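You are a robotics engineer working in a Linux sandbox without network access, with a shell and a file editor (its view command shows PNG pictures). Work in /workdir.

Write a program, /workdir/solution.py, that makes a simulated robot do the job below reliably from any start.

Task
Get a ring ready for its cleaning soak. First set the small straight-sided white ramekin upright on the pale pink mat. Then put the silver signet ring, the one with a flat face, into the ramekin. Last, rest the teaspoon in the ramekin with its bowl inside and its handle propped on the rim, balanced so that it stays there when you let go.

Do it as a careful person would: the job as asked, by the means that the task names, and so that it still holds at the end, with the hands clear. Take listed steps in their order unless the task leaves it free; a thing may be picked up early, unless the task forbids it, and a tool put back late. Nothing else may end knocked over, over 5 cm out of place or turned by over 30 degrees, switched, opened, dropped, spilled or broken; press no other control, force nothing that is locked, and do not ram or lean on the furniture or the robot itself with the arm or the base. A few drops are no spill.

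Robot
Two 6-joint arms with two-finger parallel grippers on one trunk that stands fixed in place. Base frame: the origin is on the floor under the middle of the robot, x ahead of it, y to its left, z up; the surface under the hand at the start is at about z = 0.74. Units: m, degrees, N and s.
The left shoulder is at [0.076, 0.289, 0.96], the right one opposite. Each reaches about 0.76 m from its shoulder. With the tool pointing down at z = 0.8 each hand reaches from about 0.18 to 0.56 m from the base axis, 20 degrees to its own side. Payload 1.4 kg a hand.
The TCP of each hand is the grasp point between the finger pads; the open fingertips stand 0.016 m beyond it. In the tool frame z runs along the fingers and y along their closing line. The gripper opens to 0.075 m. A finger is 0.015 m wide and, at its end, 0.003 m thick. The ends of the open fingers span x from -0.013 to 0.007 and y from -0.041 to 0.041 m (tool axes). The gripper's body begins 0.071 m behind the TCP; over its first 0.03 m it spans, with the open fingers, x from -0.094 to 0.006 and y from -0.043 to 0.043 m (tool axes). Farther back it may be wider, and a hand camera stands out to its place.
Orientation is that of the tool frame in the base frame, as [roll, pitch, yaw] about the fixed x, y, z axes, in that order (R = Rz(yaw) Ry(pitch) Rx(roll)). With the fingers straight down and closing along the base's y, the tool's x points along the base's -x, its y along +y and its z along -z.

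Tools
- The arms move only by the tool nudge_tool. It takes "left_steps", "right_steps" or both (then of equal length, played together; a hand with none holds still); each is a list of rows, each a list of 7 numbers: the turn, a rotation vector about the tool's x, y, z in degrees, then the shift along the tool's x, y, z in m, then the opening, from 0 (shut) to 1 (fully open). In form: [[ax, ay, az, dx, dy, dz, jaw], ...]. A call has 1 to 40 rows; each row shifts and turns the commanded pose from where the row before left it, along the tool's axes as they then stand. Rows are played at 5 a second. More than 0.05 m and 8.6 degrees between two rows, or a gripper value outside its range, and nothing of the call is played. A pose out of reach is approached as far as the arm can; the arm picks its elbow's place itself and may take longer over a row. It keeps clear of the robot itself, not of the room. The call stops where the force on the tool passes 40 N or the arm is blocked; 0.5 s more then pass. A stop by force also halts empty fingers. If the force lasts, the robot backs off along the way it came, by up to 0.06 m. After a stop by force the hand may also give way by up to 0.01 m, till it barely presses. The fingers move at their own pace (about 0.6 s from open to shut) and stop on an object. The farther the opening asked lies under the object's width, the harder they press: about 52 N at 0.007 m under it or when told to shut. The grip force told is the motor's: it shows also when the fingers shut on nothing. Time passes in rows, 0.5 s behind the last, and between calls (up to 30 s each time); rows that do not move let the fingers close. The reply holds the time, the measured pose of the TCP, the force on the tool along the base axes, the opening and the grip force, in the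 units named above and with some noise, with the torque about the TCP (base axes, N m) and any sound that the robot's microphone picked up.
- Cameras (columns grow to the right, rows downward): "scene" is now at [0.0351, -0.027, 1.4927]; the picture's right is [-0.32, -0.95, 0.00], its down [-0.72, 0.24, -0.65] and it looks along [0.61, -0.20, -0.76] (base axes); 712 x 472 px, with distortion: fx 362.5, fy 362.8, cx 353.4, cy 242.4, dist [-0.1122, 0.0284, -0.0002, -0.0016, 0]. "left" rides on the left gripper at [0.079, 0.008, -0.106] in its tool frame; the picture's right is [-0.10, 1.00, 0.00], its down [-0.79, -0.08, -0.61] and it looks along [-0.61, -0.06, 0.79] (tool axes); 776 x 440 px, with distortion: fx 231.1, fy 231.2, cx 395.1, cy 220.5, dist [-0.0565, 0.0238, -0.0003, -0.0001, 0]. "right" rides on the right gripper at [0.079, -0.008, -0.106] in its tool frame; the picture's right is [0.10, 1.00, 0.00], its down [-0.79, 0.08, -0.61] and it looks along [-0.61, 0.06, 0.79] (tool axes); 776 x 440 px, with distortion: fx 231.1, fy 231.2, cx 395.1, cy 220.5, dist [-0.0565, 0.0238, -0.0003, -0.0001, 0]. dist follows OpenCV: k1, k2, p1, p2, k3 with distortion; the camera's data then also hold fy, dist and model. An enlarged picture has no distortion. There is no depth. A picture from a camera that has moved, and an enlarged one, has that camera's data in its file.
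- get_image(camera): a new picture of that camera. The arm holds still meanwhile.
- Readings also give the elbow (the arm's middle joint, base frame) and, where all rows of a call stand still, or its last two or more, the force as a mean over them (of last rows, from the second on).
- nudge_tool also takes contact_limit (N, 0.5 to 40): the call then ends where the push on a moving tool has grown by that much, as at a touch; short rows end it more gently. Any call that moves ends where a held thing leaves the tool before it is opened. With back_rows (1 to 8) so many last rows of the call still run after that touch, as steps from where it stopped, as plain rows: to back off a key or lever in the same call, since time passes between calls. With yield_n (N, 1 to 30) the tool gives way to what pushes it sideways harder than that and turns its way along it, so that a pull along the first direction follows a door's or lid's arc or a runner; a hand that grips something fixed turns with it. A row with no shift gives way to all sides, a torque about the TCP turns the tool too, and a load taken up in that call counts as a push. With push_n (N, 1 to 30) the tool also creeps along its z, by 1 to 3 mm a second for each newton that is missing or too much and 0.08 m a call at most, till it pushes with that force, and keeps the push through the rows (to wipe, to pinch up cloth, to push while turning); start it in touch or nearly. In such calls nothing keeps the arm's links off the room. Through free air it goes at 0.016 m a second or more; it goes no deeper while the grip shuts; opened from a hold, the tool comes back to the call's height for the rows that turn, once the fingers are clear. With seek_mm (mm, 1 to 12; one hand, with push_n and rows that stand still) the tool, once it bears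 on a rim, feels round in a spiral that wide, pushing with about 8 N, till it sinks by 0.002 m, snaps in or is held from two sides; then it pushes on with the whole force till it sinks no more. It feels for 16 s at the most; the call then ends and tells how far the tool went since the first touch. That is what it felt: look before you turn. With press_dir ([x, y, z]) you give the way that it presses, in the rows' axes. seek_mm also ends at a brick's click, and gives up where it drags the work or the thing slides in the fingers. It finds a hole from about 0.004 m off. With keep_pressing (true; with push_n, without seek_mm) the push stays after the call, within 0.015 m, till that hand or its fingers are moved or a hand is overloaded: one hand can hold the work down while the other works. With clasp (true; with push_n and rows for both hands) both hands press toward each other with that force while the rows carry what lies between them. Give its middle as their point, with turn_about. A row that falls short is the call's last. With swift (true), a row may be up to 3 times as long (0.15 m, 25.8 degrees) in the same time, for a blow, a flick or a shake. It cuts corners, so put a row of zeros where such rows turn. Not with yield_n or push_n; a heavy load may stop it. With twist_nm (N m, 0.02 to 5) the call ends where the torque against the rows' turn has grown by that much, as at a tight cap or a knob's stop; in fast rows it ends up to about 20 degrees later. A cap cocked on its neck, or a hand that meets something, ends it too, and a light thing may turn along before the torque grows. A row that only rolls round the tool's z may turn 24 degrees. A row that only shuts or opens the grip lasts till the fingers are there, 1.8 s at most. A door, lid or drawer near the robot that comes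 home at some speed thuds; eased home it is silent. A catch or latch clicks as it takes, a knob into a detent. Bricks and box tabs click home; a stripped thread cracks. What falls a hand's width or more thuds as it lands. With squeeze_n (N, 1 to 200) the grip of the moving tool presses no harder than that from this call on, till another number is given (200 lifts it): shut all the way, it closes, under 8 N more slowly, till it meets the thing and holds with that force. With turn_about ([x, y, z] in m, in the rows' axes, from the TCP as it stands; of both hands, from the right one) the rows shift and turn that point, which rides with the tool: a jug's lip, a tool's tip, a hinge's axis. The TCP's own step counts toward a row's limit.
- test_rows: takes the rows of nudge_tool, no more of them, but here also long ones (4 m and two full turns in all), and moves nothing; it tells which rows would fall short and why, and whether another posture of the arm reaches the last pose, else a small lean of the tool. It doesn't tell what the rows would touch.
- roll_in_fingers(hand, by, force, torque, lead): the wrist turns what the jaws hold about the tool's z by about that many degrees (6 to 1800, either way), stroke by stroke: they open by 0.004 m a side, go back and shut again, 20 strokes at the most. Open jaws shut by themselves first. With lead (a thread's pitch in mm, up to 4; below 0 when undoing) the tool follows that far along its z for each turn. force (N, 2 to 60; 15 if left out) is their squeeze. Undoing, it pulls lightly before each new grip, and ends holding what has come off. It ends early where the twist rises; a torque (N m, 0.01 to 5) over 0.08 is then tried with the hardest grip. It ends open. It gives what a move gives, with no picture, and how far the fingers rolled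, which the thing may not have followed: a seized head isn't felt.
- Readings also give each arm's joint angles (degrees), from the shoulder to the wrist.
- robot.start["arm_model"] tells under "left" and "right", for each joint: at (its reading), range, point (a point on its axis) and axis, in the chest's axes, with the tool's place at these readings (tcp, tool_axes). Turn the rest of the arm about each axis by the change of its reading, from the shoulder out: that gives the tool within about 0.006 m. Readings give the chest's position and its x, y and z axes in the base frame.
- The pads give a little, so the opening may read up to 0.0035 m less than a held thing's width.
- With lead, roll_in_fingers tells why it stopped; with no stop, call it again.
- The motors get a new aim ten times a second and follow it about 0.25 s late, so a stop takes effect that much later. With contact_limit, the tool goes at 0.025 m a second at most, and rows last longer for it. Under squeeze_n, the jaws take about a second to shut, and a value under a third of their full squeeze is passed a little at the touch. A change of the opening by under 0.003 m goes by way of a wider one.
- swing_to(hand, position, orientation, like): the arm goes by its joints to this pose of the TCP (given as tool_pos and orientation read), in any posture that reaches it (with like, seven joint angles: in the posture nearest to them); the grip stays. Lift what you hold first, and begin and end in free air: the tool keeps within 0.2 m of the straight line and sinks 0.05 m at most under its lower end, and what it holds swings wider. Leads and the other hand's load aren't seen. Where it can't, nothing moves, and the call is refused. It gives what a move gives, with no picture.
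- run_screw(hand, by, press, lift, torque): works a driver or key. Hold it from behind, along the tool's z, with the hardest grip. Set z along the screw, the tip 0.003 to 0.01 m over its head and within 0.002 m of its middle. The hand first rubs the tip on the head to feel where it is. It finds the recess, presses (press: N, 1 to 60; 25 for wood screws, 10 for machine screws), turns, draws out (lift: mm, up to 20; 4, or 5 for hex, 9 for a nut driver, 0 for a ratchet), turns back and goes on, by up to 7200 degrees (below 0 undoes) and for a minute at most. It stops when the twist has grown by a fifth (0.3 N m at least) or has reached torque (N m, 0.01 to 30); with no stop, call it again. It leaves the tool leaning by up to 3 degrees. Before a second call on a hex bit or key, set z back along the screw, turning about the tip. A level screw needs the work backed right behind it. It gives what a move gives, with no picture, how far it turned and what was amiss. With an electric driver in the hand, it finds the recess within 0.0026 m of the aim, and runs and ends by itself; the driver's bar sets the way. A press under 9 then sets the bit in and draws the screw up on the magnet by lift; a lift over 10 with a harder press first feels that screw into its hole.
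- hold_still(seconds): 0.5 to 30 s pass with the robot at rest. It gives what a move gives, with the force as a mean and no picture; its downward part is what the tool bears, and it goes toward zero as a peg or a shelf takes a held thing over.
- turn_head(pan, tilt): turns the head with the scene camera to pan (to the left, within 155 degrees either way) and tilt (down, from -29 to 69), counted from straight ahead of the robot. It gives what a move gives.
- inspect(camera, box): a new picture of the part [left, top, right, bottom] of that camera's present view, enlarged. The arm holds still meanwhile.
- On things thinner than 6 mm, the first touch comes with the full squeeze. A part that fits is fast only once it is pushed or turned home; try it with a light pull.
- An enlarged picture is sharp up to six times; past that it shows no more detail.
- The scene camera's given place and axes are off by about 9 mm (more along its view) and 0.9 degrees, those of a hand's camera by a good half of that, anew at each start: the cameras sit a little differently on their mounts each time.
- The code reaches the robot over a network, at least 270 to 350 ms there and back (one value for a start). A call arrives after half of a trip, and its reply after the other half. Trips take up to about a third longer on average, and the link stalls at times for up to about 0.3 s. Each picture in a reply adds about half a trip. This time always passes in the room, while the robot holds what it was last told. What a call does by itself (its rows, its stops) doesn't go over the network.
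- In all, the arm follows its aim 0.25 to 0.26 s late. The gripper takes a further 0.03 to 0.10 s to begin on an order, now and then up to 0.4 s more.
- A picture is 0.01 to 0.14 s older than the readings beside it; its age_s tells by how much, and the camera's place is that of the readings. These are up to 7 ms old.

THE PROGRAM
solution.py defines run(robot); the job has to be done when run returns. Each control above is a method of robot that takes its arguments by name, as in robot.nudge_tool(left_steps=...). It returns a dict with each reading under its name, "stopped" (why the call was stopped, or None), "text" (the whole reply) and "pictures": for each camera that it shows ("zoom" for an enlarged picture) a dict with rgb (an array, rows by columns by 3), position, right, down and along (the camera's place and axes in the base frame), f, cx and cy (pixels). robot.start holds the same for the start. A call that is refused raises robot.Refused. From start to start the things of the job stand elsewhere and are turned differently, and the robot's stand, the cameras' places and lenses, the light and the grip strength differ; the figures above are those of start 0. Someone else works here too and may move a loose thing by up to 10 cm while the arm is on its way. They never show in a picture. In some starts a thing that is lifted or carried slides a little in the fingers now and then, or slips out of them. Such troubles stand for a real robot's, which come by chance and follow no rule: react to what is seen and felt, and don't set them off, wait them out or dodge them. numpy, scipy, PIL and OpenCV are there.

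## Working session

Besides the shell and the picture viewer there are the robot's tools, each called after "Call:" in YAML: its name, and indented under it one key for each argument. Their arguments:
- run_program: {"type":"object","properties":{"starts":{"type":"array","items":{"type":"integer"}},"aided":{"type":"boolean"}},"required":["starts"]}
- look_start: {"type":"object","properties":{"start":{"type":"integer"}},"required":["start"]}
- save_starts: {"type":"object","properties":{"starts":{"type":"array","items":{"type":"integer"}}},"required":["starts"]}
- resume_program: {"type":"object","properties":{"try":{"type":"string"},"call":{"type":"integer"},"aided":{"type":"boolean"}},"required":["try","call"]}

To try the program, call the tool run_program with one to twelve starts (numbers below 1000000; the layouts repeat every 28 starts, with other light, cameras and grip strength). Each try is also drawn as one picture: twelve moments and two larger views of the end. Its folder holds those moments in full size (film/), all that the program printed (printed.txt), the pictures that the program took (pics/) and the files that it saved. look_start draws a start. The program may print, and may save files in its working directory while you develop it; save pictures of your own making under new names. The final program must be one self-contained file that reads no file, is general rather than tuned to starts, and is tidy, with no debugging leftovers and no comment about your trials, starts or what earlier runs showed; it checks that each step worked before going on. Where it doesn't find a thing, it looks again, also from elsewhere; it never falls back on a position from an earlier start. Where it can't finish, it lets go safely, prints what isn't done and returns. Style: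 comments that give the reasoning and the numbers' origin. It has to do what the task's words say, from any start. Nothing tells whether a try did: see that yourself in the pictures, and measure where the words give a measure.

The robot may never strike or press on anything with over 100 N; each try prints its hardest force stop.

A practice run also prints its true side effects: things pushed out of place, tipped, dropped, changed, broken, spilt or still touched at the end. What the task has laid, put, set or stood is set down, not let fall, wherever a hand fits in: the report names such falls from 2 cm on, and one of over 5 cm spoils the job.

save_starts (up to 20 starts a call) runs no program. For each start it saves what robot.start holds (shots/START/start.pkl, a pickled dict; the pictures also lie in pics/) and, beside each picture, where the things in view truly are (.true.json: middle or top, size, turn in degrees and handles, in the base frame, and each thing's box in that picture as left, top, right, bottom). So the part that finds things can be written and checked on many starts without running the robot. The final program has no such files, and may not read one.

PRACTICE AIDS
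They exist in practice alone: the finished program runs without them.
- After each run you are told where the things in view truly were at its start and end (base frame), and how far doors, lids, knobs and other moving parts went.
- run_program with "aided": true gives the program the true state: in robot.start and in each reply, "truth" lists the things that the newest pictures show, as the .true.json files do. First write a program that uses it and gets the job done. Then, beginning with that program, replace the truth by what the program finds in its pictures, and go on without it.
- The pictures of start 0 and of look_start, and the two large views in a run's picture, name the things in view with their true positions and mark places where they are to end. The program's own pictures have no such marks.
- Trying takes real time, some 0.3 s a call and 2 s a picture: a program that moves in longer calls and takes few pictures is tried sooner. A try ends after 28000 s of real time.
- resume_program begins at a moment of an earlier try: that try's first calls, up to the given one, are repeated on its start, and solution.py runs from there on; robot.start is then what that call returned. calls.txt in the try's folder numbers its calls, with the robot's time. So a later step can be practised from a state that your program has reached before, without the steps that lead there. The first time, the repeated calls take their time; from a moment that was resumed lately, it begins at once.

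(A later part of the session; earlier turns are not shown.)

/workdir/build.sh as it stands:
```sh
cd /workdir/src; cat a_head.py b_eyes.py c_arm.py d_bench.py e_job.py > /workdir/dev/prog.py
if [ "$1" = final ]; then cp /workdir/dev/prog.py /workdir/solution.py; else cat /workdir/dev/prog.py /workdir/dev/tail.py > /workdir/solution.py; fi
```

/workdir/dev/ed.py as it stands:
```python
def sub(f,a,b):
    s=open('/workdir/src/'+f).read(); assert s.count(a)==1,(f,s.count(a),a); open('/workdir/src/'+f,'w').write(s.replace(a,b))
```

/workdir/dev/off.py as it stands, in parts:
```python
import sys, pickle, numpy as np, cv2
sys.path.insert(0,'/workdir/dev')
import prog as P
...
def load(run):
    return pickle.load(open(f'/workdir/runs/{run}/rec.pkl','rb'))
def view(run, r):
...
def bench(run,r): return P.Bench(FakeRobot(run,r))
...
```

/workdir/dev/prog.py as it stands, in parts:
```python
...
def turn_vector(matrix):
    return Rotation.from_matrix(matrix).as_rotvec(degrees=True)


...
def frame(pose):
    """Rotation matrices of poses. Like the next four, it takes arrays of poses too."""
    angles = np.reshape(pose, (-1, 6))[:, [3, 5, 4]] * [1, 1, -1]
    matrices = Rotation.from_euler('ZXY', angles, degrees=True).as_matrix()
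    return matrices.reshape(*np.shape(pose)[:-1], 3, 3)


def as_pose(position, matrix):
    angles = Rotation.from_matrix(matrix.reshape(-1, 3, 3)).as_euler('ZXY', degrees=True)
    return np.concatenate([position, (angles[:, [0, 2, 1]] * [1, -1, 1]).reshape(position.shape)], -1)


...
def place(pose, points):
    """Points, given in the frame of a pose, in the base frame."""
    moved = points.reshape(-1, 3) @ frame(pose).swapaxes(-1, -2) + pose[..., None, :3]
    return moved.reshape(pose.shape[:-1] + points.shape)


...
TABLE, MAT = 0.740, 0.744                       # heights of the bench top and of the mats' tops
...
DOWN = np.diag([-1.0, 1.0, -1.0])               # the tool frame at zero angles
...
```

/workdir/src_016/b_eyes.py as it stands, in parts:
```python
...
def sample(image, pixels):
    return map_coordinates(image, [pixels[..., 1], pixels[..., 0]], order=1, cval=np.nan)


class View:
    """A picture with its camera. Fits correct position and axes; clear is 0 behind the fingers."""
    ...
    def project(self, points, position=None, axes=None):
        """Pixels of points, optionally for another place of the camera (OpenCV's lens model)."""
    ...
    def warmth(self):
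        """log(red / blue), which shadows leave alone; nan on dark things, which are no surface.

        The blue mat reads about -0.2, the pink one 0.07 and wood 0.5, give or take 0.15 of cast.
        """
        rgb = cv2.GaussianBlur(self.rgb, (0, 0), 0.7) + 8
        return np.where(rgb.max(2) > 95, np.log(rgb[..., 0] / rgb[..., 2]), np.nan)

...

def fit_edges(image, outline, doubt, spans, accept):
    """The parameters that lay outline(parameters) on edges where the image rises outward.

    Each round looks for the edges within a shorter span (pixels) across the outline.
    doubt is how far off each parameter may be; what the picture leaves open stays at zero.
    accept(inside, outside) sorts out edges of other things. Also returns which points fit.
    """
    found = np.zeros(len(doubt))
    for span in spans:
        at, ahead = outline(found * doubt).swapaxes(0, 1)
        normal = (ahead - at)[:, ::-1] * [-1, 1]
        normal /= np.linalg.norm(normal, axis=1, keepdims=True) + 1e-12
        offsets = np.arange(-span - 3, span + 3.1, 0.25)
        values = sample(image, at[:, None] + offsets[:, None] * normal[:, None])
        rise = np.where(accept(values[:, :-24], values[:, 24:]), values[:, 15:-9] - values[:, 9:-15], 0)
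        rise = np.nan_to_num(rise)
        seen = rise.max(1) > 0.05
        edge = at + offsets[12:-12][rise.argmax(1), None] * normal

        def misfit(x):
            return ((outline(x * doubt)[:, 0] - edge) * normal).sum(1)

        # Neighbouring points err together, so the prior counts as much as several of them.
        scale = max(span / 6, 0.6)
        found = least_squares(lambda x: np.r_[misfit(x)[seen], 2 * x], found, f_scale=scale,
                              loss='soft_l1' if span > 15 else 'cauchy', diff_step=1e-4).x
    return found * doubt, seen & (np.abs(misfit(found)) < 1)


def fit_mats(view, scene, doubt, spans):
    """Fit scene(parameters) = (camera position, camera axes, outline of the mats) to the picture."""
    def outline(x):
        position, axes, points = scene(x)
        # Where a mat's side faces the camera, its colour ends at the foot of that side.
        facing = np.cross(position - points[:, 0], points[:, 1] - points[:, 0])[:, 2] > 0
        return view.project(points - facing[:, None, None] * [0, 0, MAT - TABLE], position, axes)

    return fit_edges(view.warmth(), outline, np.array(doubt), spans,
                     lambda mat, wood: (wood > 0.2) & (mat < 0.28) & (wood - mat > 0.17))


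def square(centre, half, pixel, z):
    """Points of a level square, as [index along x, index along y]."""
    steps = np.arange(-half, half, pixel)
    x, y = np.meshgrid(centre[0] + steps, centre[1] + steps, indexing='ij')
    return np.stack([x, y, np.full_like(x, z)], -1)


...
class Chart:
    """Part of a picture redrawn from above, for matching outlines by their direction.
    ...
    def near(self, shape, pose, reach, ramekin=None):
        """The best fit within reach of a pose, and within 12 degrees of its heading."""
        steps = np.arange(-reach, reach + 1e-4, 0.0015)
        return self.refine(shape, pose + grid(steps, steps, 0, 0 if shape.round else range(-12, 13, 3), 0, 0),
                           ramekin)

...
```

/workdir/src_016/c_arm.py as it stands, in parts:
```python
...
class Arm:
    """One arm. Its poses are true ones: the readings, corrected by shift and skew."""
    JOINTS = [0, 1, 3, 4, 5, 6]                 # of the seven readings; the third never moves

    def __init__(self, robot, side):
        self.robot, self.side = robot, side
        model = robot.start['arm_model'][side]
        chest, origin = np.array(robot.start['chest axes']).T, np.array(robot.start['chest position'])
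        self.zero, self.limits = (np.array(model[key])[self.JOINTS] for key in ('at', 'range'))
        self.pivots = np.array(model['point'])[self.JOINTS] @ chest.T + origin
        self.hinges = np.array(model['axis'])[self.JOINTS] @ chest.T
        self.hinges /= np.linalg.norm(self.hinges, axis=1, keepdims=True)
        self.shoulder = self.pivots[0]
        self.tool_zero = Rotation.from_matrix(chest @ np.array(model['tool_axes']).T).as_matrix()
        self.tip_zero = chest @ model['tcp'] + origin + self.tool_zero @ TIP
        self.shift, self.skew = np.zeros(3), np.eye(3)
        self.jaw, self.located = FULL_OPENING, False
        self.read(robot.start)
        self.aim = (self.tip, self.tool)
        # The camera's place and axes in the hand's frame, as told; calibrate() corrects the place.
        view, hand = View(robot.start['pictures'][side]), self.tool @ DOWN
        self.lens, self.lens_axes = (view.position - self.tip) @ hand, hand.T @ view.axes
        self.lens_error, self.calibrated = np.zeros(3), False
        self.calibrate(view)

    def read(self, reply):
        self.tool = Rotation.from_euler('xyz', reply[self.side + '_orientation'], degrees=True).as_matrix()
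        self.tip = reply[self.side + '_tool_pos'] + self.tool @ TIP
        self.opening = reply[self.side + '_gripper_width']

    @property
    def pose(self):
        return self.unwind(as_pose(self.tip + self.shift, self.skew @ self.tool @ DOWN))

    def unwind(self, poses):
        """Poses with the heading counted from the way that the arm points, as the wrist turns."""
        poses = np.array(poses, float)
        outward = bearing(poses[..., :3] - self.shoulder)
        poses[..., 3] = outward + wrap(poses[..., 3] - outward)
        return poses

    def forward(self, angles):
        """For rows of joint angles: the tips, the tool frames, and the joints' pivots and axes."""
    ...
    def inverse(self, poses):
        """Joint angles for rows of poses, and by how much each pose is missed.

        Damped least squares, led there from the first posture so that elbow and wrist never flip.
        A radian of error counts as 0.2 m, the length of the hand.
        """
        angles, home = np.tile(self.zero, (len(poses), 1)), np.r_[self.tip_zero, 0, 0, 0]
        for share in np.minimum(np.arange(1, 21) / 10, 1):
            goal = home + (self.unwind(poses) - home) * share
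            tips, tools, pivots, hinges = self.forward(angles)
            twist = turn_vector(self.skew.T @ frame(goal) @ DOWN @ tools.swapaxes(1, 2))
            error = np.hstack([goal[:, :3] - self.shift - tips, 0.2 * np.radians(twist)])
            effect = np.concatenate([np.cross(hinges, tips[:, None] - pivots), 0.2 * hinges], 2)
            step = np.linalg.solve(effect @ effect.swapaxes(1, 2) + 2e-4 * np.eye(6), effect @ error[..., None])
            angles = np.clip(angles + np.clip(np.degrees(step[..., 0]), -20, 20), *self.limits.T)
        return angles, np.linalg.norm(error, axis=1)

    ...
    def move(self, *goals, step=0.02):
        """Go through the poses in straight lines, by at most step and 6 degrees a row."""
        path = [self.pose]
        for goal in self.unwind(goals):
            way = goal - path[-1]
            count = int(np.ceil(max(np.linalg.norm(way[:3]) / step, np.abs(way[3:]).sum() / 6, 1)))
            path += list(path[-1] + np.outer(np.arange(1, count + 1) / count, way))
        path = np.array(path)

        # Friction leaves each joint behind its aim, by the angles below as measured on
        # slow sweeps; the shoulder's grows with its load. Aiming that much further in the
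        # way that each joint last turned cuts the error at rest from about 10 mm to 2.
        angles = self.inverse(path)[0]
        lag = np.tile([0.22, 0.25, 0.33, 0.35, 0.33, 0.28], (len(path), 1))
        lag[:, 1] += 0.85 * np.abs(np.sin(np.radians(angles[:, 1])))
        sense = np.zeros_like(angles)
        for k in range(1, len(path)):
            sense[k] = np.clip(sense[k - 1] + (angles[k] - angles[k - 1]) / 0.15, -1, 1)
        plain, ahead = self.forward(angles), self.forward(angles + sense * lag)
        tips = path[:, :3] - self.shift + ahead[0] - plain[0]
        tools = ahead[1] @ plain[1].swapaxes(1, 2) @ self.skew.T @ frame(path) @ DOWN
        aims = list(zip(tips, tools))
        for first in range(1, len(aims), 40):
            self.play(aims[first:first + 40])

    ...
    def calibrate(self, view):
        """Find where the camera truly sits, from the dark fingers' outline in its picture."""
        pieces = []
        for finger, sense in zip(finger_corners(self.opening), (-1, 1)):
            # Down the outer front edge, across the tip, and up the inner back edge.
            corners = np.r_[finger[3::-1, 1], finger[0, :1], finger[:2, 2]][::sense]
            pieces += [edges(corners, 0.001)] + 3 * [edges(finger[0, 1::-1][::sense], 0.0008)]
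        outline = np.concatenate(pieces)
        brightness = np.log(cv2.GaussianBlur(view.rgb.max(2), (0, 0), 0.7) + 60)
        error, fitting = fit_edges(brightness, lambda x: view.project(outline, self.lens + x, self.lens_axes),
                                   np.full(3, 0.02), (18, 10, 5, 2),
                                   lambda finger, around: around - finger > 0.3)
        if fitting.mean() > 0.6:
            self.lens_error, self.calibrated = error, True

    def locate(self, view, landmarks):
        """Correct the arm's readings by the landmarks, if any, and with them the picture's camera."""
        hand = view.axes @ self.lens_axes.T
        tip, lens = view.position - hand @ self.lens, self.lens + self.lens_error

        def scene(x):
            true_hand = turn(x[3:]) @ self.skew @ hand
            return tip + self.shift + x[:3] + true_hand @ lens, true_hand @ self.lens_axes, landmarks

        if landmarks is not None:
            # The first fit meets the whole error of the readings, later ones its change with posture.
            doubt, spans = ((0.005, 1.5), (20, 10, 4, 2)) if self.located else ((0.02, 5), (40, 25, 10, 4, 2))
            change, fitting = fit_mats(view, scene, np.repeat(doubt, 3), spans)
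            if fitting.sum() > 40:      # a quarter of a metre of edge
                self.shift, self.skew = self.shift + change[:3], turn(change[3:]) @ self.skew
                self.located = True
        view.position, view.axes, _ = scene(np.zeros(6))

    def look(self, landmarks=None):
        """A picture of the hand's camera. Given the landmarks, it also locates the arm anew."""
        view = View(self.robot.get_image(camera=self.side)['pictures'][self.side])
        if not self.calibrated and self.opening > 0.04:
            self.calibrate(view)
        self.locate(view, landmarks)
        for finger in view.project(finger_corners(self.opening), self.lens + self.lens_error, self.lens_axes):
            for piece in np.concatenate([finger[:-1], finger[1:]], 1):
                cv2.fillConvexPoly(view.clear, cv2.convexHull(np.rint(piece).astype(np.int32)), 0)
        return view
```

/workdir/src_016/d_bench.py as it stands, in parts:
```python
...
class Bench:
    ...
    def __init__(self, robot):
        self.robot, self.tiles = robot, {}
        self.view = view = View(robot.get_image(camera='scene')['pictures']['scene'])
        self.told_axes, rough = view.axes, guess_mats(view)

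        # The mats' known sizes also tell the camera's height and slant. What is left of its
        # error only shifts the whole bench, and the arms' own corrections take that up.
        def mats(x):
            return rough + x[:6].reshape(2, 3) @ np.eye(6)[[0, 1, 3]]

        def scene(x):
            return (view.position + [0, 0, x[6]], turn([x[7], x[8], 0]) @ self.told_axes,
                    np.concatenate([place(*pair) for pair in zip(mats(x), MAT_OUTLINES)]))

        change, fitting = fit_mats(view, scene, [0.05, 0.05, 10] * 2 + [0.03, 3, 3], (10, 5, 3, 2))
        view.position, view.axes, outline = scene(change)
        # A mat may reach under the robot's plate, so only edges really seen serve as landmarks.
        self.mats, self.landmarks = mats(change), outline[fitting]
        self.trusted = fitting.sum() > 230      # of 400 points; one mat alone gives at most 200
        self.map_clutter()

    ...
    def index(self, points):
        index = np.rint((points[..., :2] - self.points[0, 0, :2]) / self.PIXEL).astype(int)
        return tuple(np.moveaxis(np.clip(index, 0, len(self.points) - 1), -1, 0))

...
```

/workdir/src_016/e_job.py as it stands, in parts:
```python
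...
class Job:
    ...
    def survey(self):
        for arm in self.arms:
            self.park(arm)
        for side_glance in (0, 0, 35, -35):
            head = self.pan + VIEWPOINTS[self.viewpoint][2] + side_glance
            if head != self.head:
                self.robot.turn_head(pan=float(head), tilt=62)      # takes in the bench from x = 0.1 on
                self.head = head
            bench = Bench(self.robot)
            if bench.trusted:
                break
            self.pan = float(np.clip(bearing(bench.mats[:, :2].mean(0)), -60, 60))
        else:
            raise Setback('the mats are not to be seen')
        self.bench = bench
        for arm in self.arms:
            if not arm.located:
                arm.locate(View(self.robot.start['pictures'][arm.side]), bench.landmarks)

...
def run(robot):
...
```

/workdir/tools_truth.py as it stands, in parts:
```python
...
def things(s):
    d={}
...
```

View /workdir/v/a.jpg

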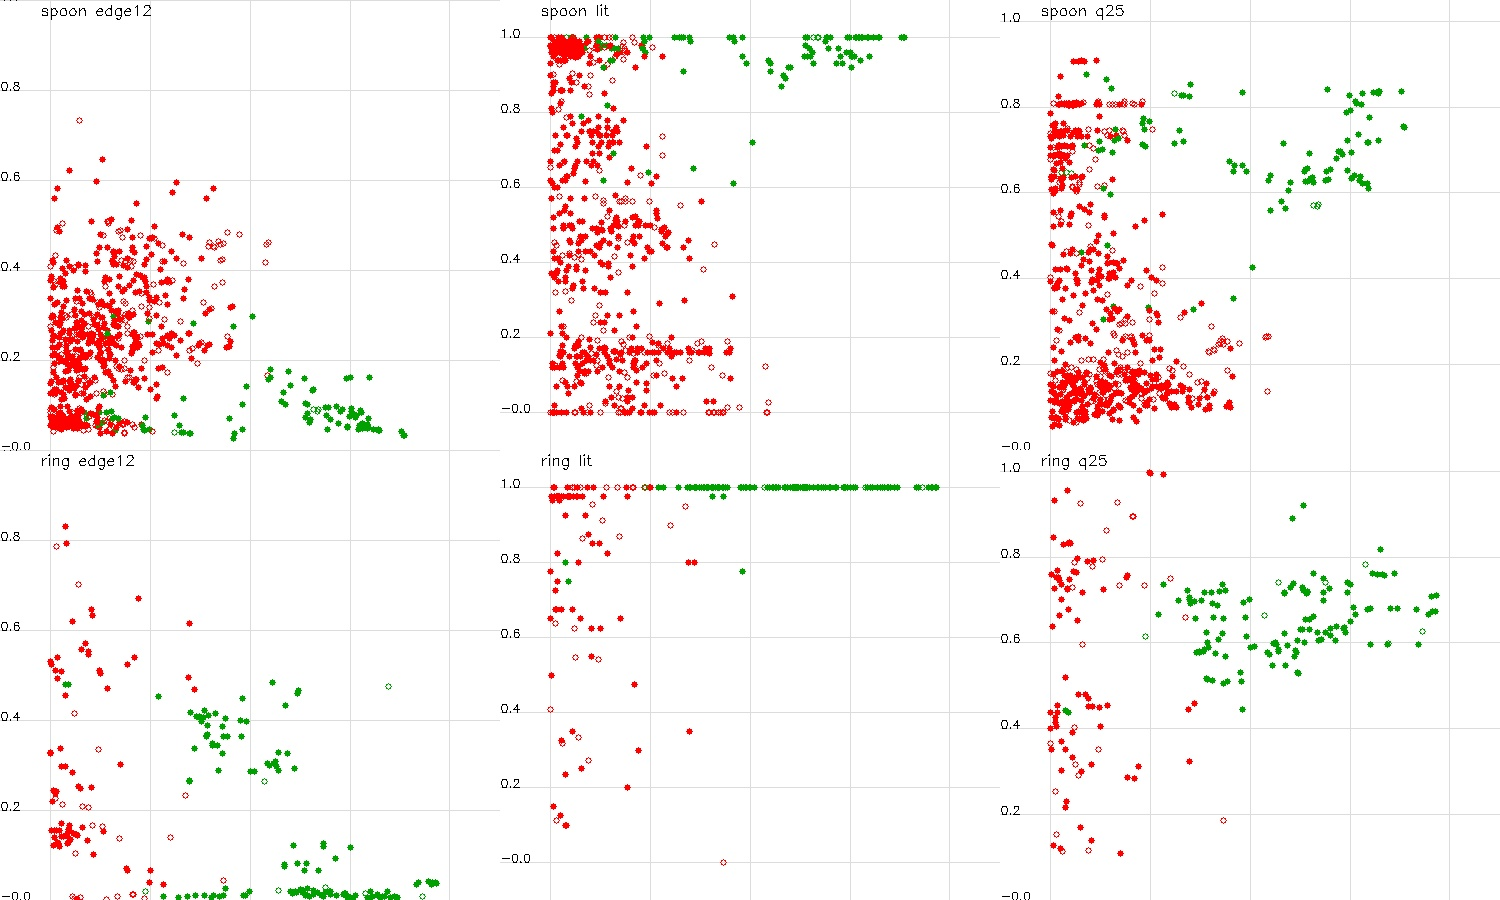

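```bash
cd /workdir; cat > dev/e1.py <<'EOF'
import sys; sys.path.insert(0,'/workdir/dev')
from ed import sub
s=open('/workdir/src/b_eyes.py').read()
a=s.index('def fit_edges'); b=s.index('def square')
s=s[:a]+'''def fit_edges(image, outline, doubt, spans, accept):
    """The parameters that lay outline(parameters) on edges where the image rises outward.

    Each round looks for the edges within a shorter span (pixels) across the outline.
    doubt is the parameters' covariance; what the picture leaves open stays at zero.
    accept(inside, outside) sorts out edges of other things.
    Returns the parameters, what is left of the doubt, and which points fit.
    """
    root, found = np.linalg.cholesky(doubt), np.zeros(len(doubt))
    for span in spans:
        at, ahead = outline(root @ found).swapaxes(0, 1)
        normal = (ahead - at)[:, ::-1] * [-1, 1]
        normal /= np.linalg.norm(normal, axis=1, keepdims=True) + 1e-12
        offsets = np.arange(-span - 3, span + 3.1, 0.25)
        values = sample(image, at[:, None] + offsets[:, None] * normal[:, None])
        rise = np.where(accept(values[:, :-24], values[:, 24:]), values[:, 15:-9] - values[:, 9:-15], 0)
        rise = np.nan_to_num(rise)
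        seen = rise.max(1) > 0.05
        edge = at + offsets[12:-12][rise.argmax(1), None] * normal
        scale = max(span / 4, 0.8)

        def misfit(x):
            return ((outline(root @ x)[:, 0] - edge) * normal).sum(1)

        # Cauchy's loss tames stray points. The points of one edge err together, by about
        # a pixel, so it takes some twenty of them to count as one measurement.
        def residuals(x):
            off = misfit(x)[seen] / scale
            return np.r_[scale * np.sign(off) * np.sqrt(np.log1p(off ** 2) / EDGE_N), x]

        result = least_squares(residuals, found, diff_step=1e-4)
        found = result.x
    left = root @ np.linalg.inv(result.jac.T @ result.jac) @ root.T
    return root @ found, left, seen & (np.abs(misfit(found)) < 1.5)


EDGE_N = 20


def fit_mats(view, scene, doubt, spans):
    """Fit scene(parameters) = (camera position, camera axes, outline of the mats) to the picture."""
    def outline(x):
        position, axes, points = scene(x)
        # Where a mat's side faces the camera, its colour ends at the foot of that side.
        facing = np.cross(position - points[:, 0], points[:, 1] - points[:, 0])[:, 2] > 0
        return view.project(points - facing[:, None, None] * [0, 0, MAT - TABLE], position, axes)

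    return fit_edges(view.warmth(), outline, doubt, spans,
                     lambda mat, wood: (wood > 0.2) & (mat < 0.28) & (wood - mat > 0.17))


'''+s[b:]
open('/workdir/src/b_eyes.py','w').write(s)
sub('d_bench.py','change, fitting = fit_mats(view, scene, [0.05, 0.05, 10] * 2 + [0.03, 3, 3], (10, 5, 3, 2))',
 'change, _, fitting = fit_mats(view, scene, np.diag([0.05, 0.05, 10] * 2 + [0.03, 3, 3]) ** 2, (10, 5, 3, 2))')
f='c_arm.py'
sub(f,'''    """One arm. Its poses are true ones: the readings, corrected by shift and skew."""
    JOINTS = [0, 1, 3, 4, 5, 6]                 # of the seven readings; the third never moves
''','''    """One arm. Its poses are true ones: the readings, corrected by its errors.

    The errors are the offsets of the six joints, and the shift of the bench as the head
    camera sees it. A Kalman filter learns them from the hand's pictures of the mats.
    """
    JOINTS = [0, 1, 3, 4, 5, 6]                 # of the seven readings; the third never moves
    # How large the errors are, and how much they change between two postures, by a fit to many pictures.
    DOUBT = np.diag([1.3, 0.4, 0.4, 2.0, 2.0, 2.0, 0.012, 0.012, 0.002]) ** 2
    DRIFT = np.diag([0.1, 0.1, 0.1, 0.3, 0.3, 0.3, 0.002, 0.002, 0.0012]) ** 2
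''')
sub(f,"self.shift, self.skew = np.zeros(3), np.eye(3)\n","self.errors, self.doubt = np.zeros(9), self.DOUBT\n")
sub(f,"""        self.opening = reply[self.side + '_gripper_width']

    @property
    def pose(self):
        return self.unwind(as_pose(self.tip + self.shift, self.skew @ self.tool @ DOWN))
""","""        self.angles = np.array(reply[self.side + '_joint angles'])[self.JOINTS]
        self.opening, self.push = reply[self.side + '_gripper_width'], reply[self.side + '_ft_force'][2]

    def correction(self, angles, errors):
        \"\"\"The shift and the turn from the hand as read to the true hand, in this posture.\"\"\"
        tips, tools = self.forward(np.array([angles, angles + errors[:6]]))[:2]
        return tips[1] - tips[0] + errors[6:], tools[1] @ tools[0].T

    @property
    def pose(self):
        shift, skew = self.correction(self.angles, self.errors)
        return self.unwind(as_pose(self.tip + shift, skew @ self.tool @ DOWN))
""")
sub(f,"""self.forward(angles)
            twist = turn_vector(self.skew.T @ frame(goal) @ DOWN @ tools.swapaxes(1, 2))
            error = np.hstack([goal[:, :3] - self.shift - tips,""","""self.forward(angles + self.errors[:6])
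            twist = turn_vector(frame(goal) @ DOWN @ tools.swapaxes(1, 2))
            error = np.hstack([goal[:, :3] - self.errors[6:] - tips,""")
sub(f,"""        plain, ahead = self.forward(angles), self.forward(angles + sense * lag)
        tips = path[:, :3] - self.shift + ahead[0] - plain[0]
        tools = ahead[1] @ plain[1].swapaxes(1, 2) @ self.skew.T @ frame(path) @ DOWN
""","""        true, aimed = self.forward(angles + self.errors[:6]), self.forward(angles + sense * lag)
        tips = path[:, :3] - self.errors[6:] + aimed[0] - true[0]
        tools = aimed[1] @ true[1].swapaxes(1, 2) @ frame(path) @ DOWN
""")
sub(f,"""error, fitting = fit_edges(brightness, lambda x: view.project(outline, self.lens + x, self.lens_axes),
                                   np.full(3, 0.02), (18, 10, 5, 2),
                                   lambda""","""error, _, fitting = fit_edges(brightness, lambda x: view.project(outline, self.lens + x, self.lens_axes),
                                      np.eye(3) * 0.02 ** 2, (18, 10, 5, 2),
                                      lambda""")
s=open('/workdir/src/'+f).read(); a=s.index('    def locate'); b=s.index('    def look')
s=s[:a]+'''    def locate(self, view, angles, landmarks):
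        """Learn from the landmarks, if any, in a picture taken in this posture, and correct its camera."""
        hand = view.axes @ self.lens_axes.T
        tip, lens = view.position - hand @ self.lens, self.lens + self.lens_error

        def scene(x):
            shift, skew = self.correction(angles, self.errors + x)
            return tip + shift + skew @ hand @ lens, skew @ hand @ self.lens_axes, landmarks

        if landmarks is not None:
            spans = (20, 10, 4, 2) if self.located else (40, 25, 10, 4, 2)
            change, doubt, fitting = fit_mats(view, scene, self.doubt + self.DRIFT, spans)
            if fitting.sum() > 40:      # a quarter of a metre of edge
                self.errors, self.doubt, self.located = self.errors + change, doubt, True
        view.position, view.axes, _ = scene(np.zeros(9))

'''+s[b:]
open('/workdir/src/'+f,'w').write(s)
sub(f,"self.locate(view, landmarks)","self.locate(view, self.angles, landmarks)")
sub('e_job.py',"[arm.side]), bench.landmarks)","[arm.side]), arm.zero, bench.landmarks)")
EOF
cp dev/prog.py dev/prog_old.py; python3 dev/e1.py; bash build.sh; python3 - <<'EOF'
import pickle
s=pickle.load(open('/workdir/shots/6/start.pkl','rb')); print(s.keys()); print(s['left_joint angles'], s['arm_model']['left']['at'], s['arm_model']['left']['range'])
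EOF
cat > dev/replay.py <<'EOF'
"""Replays the locates of recorded runs with the present code, and measures the things in the hand pictures."""
import sys; sys.path.insert(0,'/workdir/dev')
from off import *
from multiprocessing import Pool
cv2.setNumThreads(1)
SH={'ramekin':P.RAMEKIN_SHAPE,'ring':P.RING_SHAPE,'spoon2':P.SPOON_SHAPE}
def zscan(v,sh,pose):
    best=(0,)
    for dz in np.arange(-.014,.0141,.002):
        ch=P.Chart(v,pose,0.15,pose[2]+sh.level)
        c=P.place(pose,np.array([0.04*(not sh.round),0,sh.level])); ray=c-v.position
        p=pose+np.r_[ray*dz/ray[2],0,0,0]
        q,s=ch.near(sh,p,0.003 if dz else 0.003)
        if s>best[0]: best=(s,dz,q)
    return best
def go(run):
    n=int(run.split('start')[1]); L=[]; Z=[]
    class Rb: start=pickle.load(open(f'/workdir/shots/{n}/start.pkl','rb'))
    arms={s:P.Arm(Rb,s) for s in ('left','right')}; b=None; last=None
    for r in load(run):
        side=r['name'].split()[0]
        if r['name']=='scene scene': last=r; b=None
        if side not in arms or 'cam' not in r: continue
        if b is None: b=bench(run,last)
        c=r['cam']; a=arms[side]; old=view(run,r); v=P.View(dict(r['pic'],rgb=old.rgb)); v.clear=old.clear
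        if not a.located: a.locate(P.View(Rb.start['pictures'][side]),a.zero,b.landmarks)
        hand=v.axes@a.lens_axes.T; tip=v.position-hand@a.lens
        e=a.errors; a.errors=np.zeros(9); q=a.inverse(P.as_pose(tip,hand)[None])[0][0]; a.errors=e
        before=a.correction(q,a.errors)[0]
        a.locate(v,q,None if c[4] is None else b.landmarks); sh,sk=a.correction(q,a.errors)
        t='%s %2d %-5s shift %s jump %s'%(run,r['n'],side,(sh*1e3).round().astype(int),((sh-before)*1e3).round().astype(int))
        for name,pose,s,_ in r.get('fits',[])[:1]:
            if name in SH and s>0.25:
                shape=SH[name]; tr=r['truth'].get(name.rstrip('2'))
                p,s2=P.Chart(v,pose,0.15,pose[2]+shape.level).near(shape,pose,0.024)
                t+=' %s old %.2f new %.2f'%(name,s,s2)
                if name!='ring' and s2>.35:
                    z=zscan(v,shape,p); zo=zscan(old,shape,pose); t+=' dz old %3.0f new %3.0f (%.2f)'%(zo[1]*1e3,z[1]*1e3,z[0]); Z.append((zo[1],z[1],name=='ramekin'))
        L.append(t)
    return L,Z
if __name__=='__main__':
    with Pool() as p: R=p.map(go,sys.argv[1:],1)
    for L,Z in R: print('\n'.join(L))
    Z=np.array(sum([z for _,z in R],[]))
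    for k in (0,1): z=Z[Z[:,2]==k,:2]*1e3; print('spoon ramekin'.split()[k],'mean',z.mean(0),'sd',z.std(0))
EOF
time OMP_NUM_THREADS=1 python3 dev/replay.py 016_start6 016_start5 016_start24 016_start21 016_start3 016_start9
```

```text
dict_keys(['stopped', 'text', 'time', 'left_tool_pos', 'left_orientation', 'left_ft_force', 'left_ft_torque', 'left_gripper_width', 'left_grip_force', 'left_joint angles', 'left_elbow', 'right_tool_pos', 'right_orientation', 'right_ft_force', 'right_ft_torque', 'right_gripper_width', 'right_grip_force', 'right_joint angles', 'right_elbow', 'chest position', 'chest axes', 'head pan, tilt', 'pictures', 'arm_model'])
[-6.8, 0.4, 0.0, 101.7, 77.6, 90.4, -7.3] [-6.77, 0.4, 0.0, 101.74, 77.6, 90.41, -7.28] [[-148.0, 173.0], [-88.0, 118.0], [0.0, 0.0], [2.0, 175.0], [-88.0, 88.0], [2.0, 178.0], [-118.0, 118.0]]
016_start6  2 right shift [-6 11 -5] jump [-3 -3 -2] ramekin old 0.43 new 0.60 dz old  -8 new   6 (0.66)
016_start6  3 right shift [-6 11 -5] jump [0 0 0] ramekin old 0.37 new 0.62 dz old  -8 new   6 (0.67)
016_start6  6 right shift [-6 10 -5] jump [-1  0  0] ramekin old 0.47 new 0.65 dz old  -8 new   8 (0.76)
016_start6  7 right shift [-6 10 -6] jump [0 0 0] ramekin old 0.31 new 0.64 dz old  -8 new   8 (0.73)
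016_start6 10 left  shift [-1 30 -5] jump [ 0  6 -2] ramekin old 0.58 new 0.59 dz old   6 new   6 (0.71)
016_start6 11 left  shift [-1 30 -5] jump [0 0 0] ramekin old 0.61 new 0.59 dz old   4 new   4 (0.64)
016_start6 12 left  shift [-1 32 -4] jump [-1  1  2]
016_start6 17 left  shift [-4 14  5] jump [4 1 0] ring old 0.62 new 0.57
016_start6 18 left  shift [-4 13  5] jump [0 0 0] ring old 0.64 new 0.64
016_start6 19 left  shift [ 2 27  6] jump [ 2 -1 -3]
016_start6 24 left  shift [-2 27 -5] jump [-2 -1  0] ring old 0.56 new 0.56
016_start6 25 left  shift [-2 26 -5] jump [0 0 0] ring old 0.60 new 0.58
016_start6 26 left  shift [ 1 31 -4] jump [-2  1  1] ramekin old 0.57 new 0.57 dz old   2 new   2 (0.59)
016_start6 33 left  shift [ 6 35 -2] jump [-3  2 -1] spoon2 old 0.28 new 0.40 dz old -12 new -10 (0.48)
016_start6 48 left  shift [-9 12  3] jump [0 0 0] spoon2 old 0.28 new 0.72 dz old  -8 new   4 (0.72)
016_start6 53 left  shift [-9 11  0] jump [0 0 0] spoon2 old 0.27 new 0.67 dz old -14 new   4 (0.68)
016_start6 58 left  shift [-9 12  3] jump [0 0 0] spoon2 old 0.35 new 0.72 dz old -14 new   6 (0.74)
016_start6 63 left  shift [-9 11  0] jump [0 0 0] spoon2 old 0.27 new 0.67 dz old  -6 new   4 (0.68)
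016_start5  2 right shift [ 2 -3 -2] jump [-2 -2 -1] ramekin old 0.63 new 0.62 dz old   4 new   4 (0.77)
016_start5  3 right shift [ 2 -4 -2] jump [0 0 0] ramekin old 0.67 new 0.67 dz old   4 new   4 (0.74)
016_start5  4 right shift [ 2  2 -1] jump [1 3 1]
016_start5  9 right shift [ 3 -4 -2] jump [-1 -2 -1] ring old 0.69 new 0.69
016_start5 10 right shift [ 2 -4 -2] jump [0 0 0] ring old 0.82 new 0.82
016_start5 11 right shift [ 4  3 -1] jump [2 2 1] ramekin old 0.63 new 0.61 dz old   0 new   2 (0.64)
016_start5 17 left  shift [0 2 5] jump [-4 -3  0] spoon2 old 0.73 new 0.65 dz old  -4 new   8 (0.71)
016_start5 18 left  shift [0 2 5] jump [0 0 0] spoon2 old 0.67 new 0.73 dz old  -4 new   4 (0.72)
016_start5 34 left  shift [3 2 2] jump [1 0 1]
016_start5 35 left  shift [4 0 0] jump [ 1  0 -1]
016_start5 36 right shift [6 4 1] jump [2 0 0]
016_start5 56 right shift [6 4 1] jump [0 0 0]
016_start5 61 right shift [7 3 1] jump [ 1 -1  0]
016_start5 66 right shift [5 4 2] jump [-2  0  0]
016_start5 83 right shift [5 3 1] jump [ 0 -1  0]
016_start5 84 left  shift [ 3 -1  0] jump [ 0 -1  0]
016_start5 85 right shift [5 3 1] jump [0 0 0]
016_start5 94 right shift [6 3 1] jump [1 0 0]
016_start24  2 right shift [-4 15  2] jump [-3 -1 -2] ramekin old 0.70 new 0.68 dz old   4 new   4 (0.80)
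016_start24  3 right shift [-4 15  2] jump [0 0 0] ramekin old 0.67 new 0.66 dz old   2 new   4 (0.71)
016_start24  4 right shift [-1 13  5] jump [0 3 3]
016_start24  9 right shift [-6 14  2] jump [ 0 -3 -4] ring old 0.42 new 0.41
016_start24 10 right shift [-6 14  2] jump [0 0 0] ring old 0.51 new 0.48
016_start24 11 right shift [ 1 14  6] jump [3 4 2] ramekin old 0.59 new 0.59 dz old   0 new   0 (0.59)
016_start24 16 left  shift [-3 13  0] jump [-2 -3  0] spoon2 old 0.60 new 0.65 dz old   6 new   6 (0.65)
016_start24 17 left  shift [-3 13  0] jump [0 0 0] spoon2 old 0.68 new 0.70 dz old   4 new   0 (0.73)
016_start24 18 left  shift [ 9 19 -9] jump [ 4  5 -7] ramekin old 0.57 new 0.57 dz old   2 new   2 (0.57)
016_start21  2 right shift [ 8 -4  0] jump [-6  1  0] ramekin old 0.60 new 0.61 dz old   2 new   4 (0.64)
016_start21  3 right shift [ 8 -4  0] jump [0 0 0] ramekin old 0.66 new 0.67 dz old   0 new  -2 (0.67)
016_start21  4 right shift [10 -1  2] jump [3 3 1]
016_start21  9 right shift [10 -4  0] jump [ 1 -3 -1] ring old 0.63 new 0.62
016_start21 10 right shift [10 -4  0] jump [0 0 0] ring old 0.58 new 0.57
016_start21 11 right shift [10 -2  1] jump [1 1 1] ramekin old 0.67 new 0.68 dz old   2 new   0 (0.67)
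016_start21 16 left  shift [10  7 -1] jump [0 3 1] spoon2 old 0.55 new 0.54 dz old   6 new   6 (0.62)
016_start21 17 left  shift [10  7 -1] jump [0 0 0] spoon2 old 0.56 new 0.57 dz old  10 new  12 (0.63)
016_start21 18 left  shift [11  3  0] jump [ 0  1 -1]
016_start21 23 right shift [11 -6  4] jump [-1  0  0] spoon2 old 0.63 new 0.64 dz old   0 new   4 (0.65)
016_start21 24 right shift [11 -6  3] jump [0 0 0] spoon2 old 0.72 new 0.72 dz old   2 new   4 (0.74)
016_start21 25 right shift [ 9 -1  1] jump [0 0 0] ramekin old 0.53 new 0.56 dz old  -8 new  -6 (0.57)
016_start3  2 right shift [24  1  2] jump [-2 -1 -1] ramekin old 0.67 new 0.68 dz old   4 new   2 (0.75)
016_start3  3 right shift [24  1  2] jump [0 0 0] ramekin old 0.66 new 0.65 dz old  -2 new   0 (0.66)
016_start3  4 right shift [27  0  4] jump [5 5 2]
016_start3  9 right shift [24  2  2] jump [-1 -3 -3] ring old 0.49 new 0.48
016_start3 10 right shift [24  2  2] jump [0 0 0] ring old 0.54 new 0.54
016_start3 11 right shift [28 -2  3] jump [ 2 -1  1] ramekin old 0.68 new 0.68 dz old   0 new   0 (0.68)
016_start3 18 left  shift [24 -1  2] jump [1 1 0] spoon2 old 0.69 new 0.67 dz old   4 new   6 (0.71)
016_start3 19 left  shift [24 -1  2] jump [0 0 0]
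016_start3 24 left  shift [24  1  3] jump [0 0 0] spoon2 old 0.56 new 0.56 dz old -14 new -14 (0.64)
016_start3 25 left  shift [24  1  3] jump [0 0 0] spoon2 old 0.51 new 0.49 dz old -10 new  -8 (0.52)
016_start3 26 left  shift [23  1  3] jump [-1  4  0]
016_start3 31 right shift [25  3  0] jump [-1  1 -2] spoon2 old 0.58 new 0.59 dz old -14 new   2 (0.58)
016_start3 32 right shift [24  3  0] jump [0 0 0] spoon2 old 0.58 new 0.58 dz old -12 new -12 (0.63)
016_start3 33 right shift [28  1  2] jump [0 1 0] ramekin old 0.53 new 0.53 dz old  -4 new  -2 (0.56)
016_start9  2 right shift [7 2 4] jump [ 0 -4 -1] ramekin old 0.60 new 0.57 dz old   2 new   2 (0.63)
016_start9  3 right shift [7 2 4] jump [0 0 0] ramekin old 0.61 new 0.59 dz old   0 new   2 (0.62)
016_start9  4 right shift [ 9 -1  5] jump [0 2 2]
016_start9  9 right shift [5 5 5] jump [-1 -2 -2] ring old 0.57 new 0.58
016_start9 10 right shift [5 5 4] jump [0 0 0] ring old 0.55 new 0.55
016_start9 11 right shift [10  0  5] jump [1 1 1] ramekin old 0.61 new 0.60 dz old   0 new   0 (0.60)
016_start9 18 left  shift [ 5 -2 -2] jump [-3 -3  0] spoon2 old 0.69 new 0.71 dz old   6 new   0 (0.72)
016_start9 19 left  shift [ 4 -2 -2] jump [0 0 0] spoon2 old 0.71 new 0.74 dz old   4 new   2 (0.76)
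016_start9 20 left  shift [ 7  2 -1] jump [2 3 0]
016_start9 25 right shift [ 9 -1  2] jump [ 1 -2  0] spoon2 old 0.58 new 0.57 dz old  -2 new   0 (0.57)
016_start9 26 right shift [ 9 -1  2] jump [0 0 0] spoon2 old 0.69 new 0.71 dz old  -4 new   0 (0.71)
016_start9 27 right shift [10 -1  5] jump [-1  1  0] ramekin old 0.50 new 0.50 dz old  -6 new  -6 (0.55)
spoon mean [-3.4545  1.2727] sd [7.7502 6.482 ]
ramekin mean [-0.5385  2.0769] sd [4.4222 3.5293]
real	0m51.615s
user	1m29.869s
sys	0m1.706s
```

```bash
cd /workdir; grep -v "  pic " runs/016_start3/out.txt | cut -c1-150 | sed -n 20,48p; grep -h "touched" runs/01[2-6]*/out.txt | sed 's/.*err//' | head -70 | column -c 200; grep -h "fit ring .* 75[0-9]\.0" runs/01[2-6]*/out.txt | awk '{print $5}' | sort -n | tr '\n' ' '
```

```text
   22 c12   move right (388.4 29.1 757.8 | 45 20 -0) err (-1.2 -0.5 -0.2 | 0 -0 -0) F [0.0, 0.1, 2.5] w 0.0295
   23 c13       TRUE ramekin (0.342, 0.055, 0.763) -59.0 2
   23 c13   grip 0 -> 0.0065 (388.4 29.9 757.3 | 45 20 0)
   23 c13   PATH bend 0.0 z 33 33 33 33 33 33 34 34 34 34 34 34 34 34 34 34 34 34 34
   28 c14       TRUE ramekin (0.388, -0.226, 0.762) -102.0 1
   28 c14   move right (411.2 -261.0 776.6 | 0 20 0) err (-0.2 2.9 -1.4 | 0 0 0) F [4.0, 1.3, -1.2] w 0.0041
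   28 c15   locate right 115 shift [23.9  0.8  3.8] skew [-1.1 -1.8 -0.3]
   30 c16       TRUE ramekin (0.388, -0.227, 0.762) -102.0 0
   30 c16   move right (411.9 -261.7 775.8 | 0 20 1) err (0.4 2.3 11.8 | 0 -0 1) F [-2.4, 2.2, 14.7] w 0.0041
   33 c19   settled err (1.0 1.9 17.4 | 1 0 2)
   34 c20       TRUE ramekin (0.388, -0.227, 0.762) -102.0 1
   36 c22   touched (411.3 -262.5 771.5 | 1 20 2) err (-0.2 1.5 13.5 | 1 0 2) F [-10.8, 1.1, 32.9]
   37 c23       TRUE ramekin (0.389, -0.227, 0.761) -101.0 0
   37 c23   TEXT stopped in row 1 (right hand): the force on the tool passed its limit at 40 N (the readings are from after the stop); the commanded p
   37 c23   SETBACK in grip the right arm stopped (stopped in row 1 (right hand): the force on the tool passed its limit at 40 N (the readings are fro
   39 c24   move right (410.9 -263.5 815.8 | 1 20 2) err (-3.1 0.0 -3.2 | 0 -0 -0) F [0.4, -1.3, -2.6] w 0.0302
   41 c25   move right (405.5 -262.4 917.4 | 1 10 1) err (-5.4 1.1 -2.6 | 0 -0 -0) F [-5.3, -1.5, -1.9] w 0.0302
   44 c26   move right (175.7 -255.6 952.3 | 20 0 -0) err (-1.9 1.8 -2.7 | 0 0 -0) F [4.3, -1.1, 3.9] w 0.021
   44 c27 BENCH 335 (381.3 113.1 744.0 | 89 0 0) (411.5 -253.4 744.0 | 88 0 0)
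   44 c28   anywhere ramekin 0.58 (411.0 -232.6 744.0 | 0 0 0) 0.25 (381.2 -212.9 744.0 | 0 0 0)
   44 c28   fit ramekin 0.58 (411.0 -232.6 744.0 | 0 0 0)
   44 c29   fit spoon2 0.08 (414.9 -232.7 756.0 | -105 19 0)
   44 c29   fit spoon2 0.14 (415.9 -216.2 788.0 | 120 -22 0)
   44 c29   fit ring 0.16 (422.3 -227.1 752.0 | 0 0 0)
   44 c30   anywhere ring 0.70 (406.9 112.3 744.0 | 0 0 0) 0.49 (323.9 -141.6 744.0 | 0 0 0)
   44 c30   fit ring 0.70 (406.9 112.3 744.0 | 0 0 0)
   44 c30 TRANSFER ring (406.9 112.3 744.0 | 0 0 0)
   44 c30   ROUTE ring ('right', 'hold', '(2.4 2.4 2.1 | 45 20 0)', 'goal', '(411.0 -232.6 752.0 | 330 0 0)')
   51 c31   move right (305.5 -8.3 915.6 | 45 10 -0) err (1.0 1.5 -4.4 | -0 0 -0) F [-4.3, -7.4, -2.4] w 0.0751
0.15 0.15 0.16 0.17 0.17 0.17 0.17 0.17 0.17 0.18 0.18 0.18 0.28 0.30 0.31 0.32 0.33 0.35 0.38 0.55 0.55 0.56 0.56 0.57 0.59 0.61 0.62 0.63 0.63 0.63 0.64 0.64 0.64 0.64 0.64 0.64 0.65 0.65 0.65 0.65 0.66 0.66 0.67 0.67 0.68 0.68 bash: column: command not found
```

```bash
cd /workdir; grep -h -i "stopped in row\|out of reach" runs/016_start3/calls.txt runs/016_start3/printed.txt runs/016_start24/calls.txt runs/016_start24/printed.txt | cut -c1-700; grep -h "touched" runs/01[2-6]*/out.txt | sed 's/.*err//' | awk '{printf "%s/%s  ", $3, $NF}'
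```

```text
Looking again, as the right arm stopped (stopped in row 1 (right hand): the force on the tool passed its limit at 40 N (the readings are from after the stop); the commanded pose is now the measured one).
Looking again, as the left arm stopped (out of reach).
-2.4/4.2]  1.0/3.7]  1.9/5.9]  1.9/6.2]  1.1/3.6]  0.3/4.1]  -2.3/4.7]  1.2/6.2]  0.1/3.3]  -0.8/5.8]  1.2/4.8]  -0.2/6.7]  2.8/5.7]  1.7/4.8]  1.7/4.2]  0.7/5.3]  3.2/3.6]  0.7/6.4]  2.1/4.8]  2.0/3.9]  1.1/4.0]  0.5/5.1]  -1.0/3.5]  0.0/4.3]  5.0/4.6]  2.6/3.7]  1.9/3.3]  -2.1/3.3]  1.9/4.1]  2.8/3.5]  13.5/32.9]  2.0/5.0]  1.3/4.1]  1.4/5.3]  2.4/4.1]  -2.8/3.8]  0.8/3.6]  3.1/5.3]  -0.6/5.3]  -1.6/6.9]  -8.7/4.0]  -1.3/9.1]  0.7/4.8]  2.5/3.9]  2.2/4.7]  3.5/4.5]  -2.3/3.3]  
```

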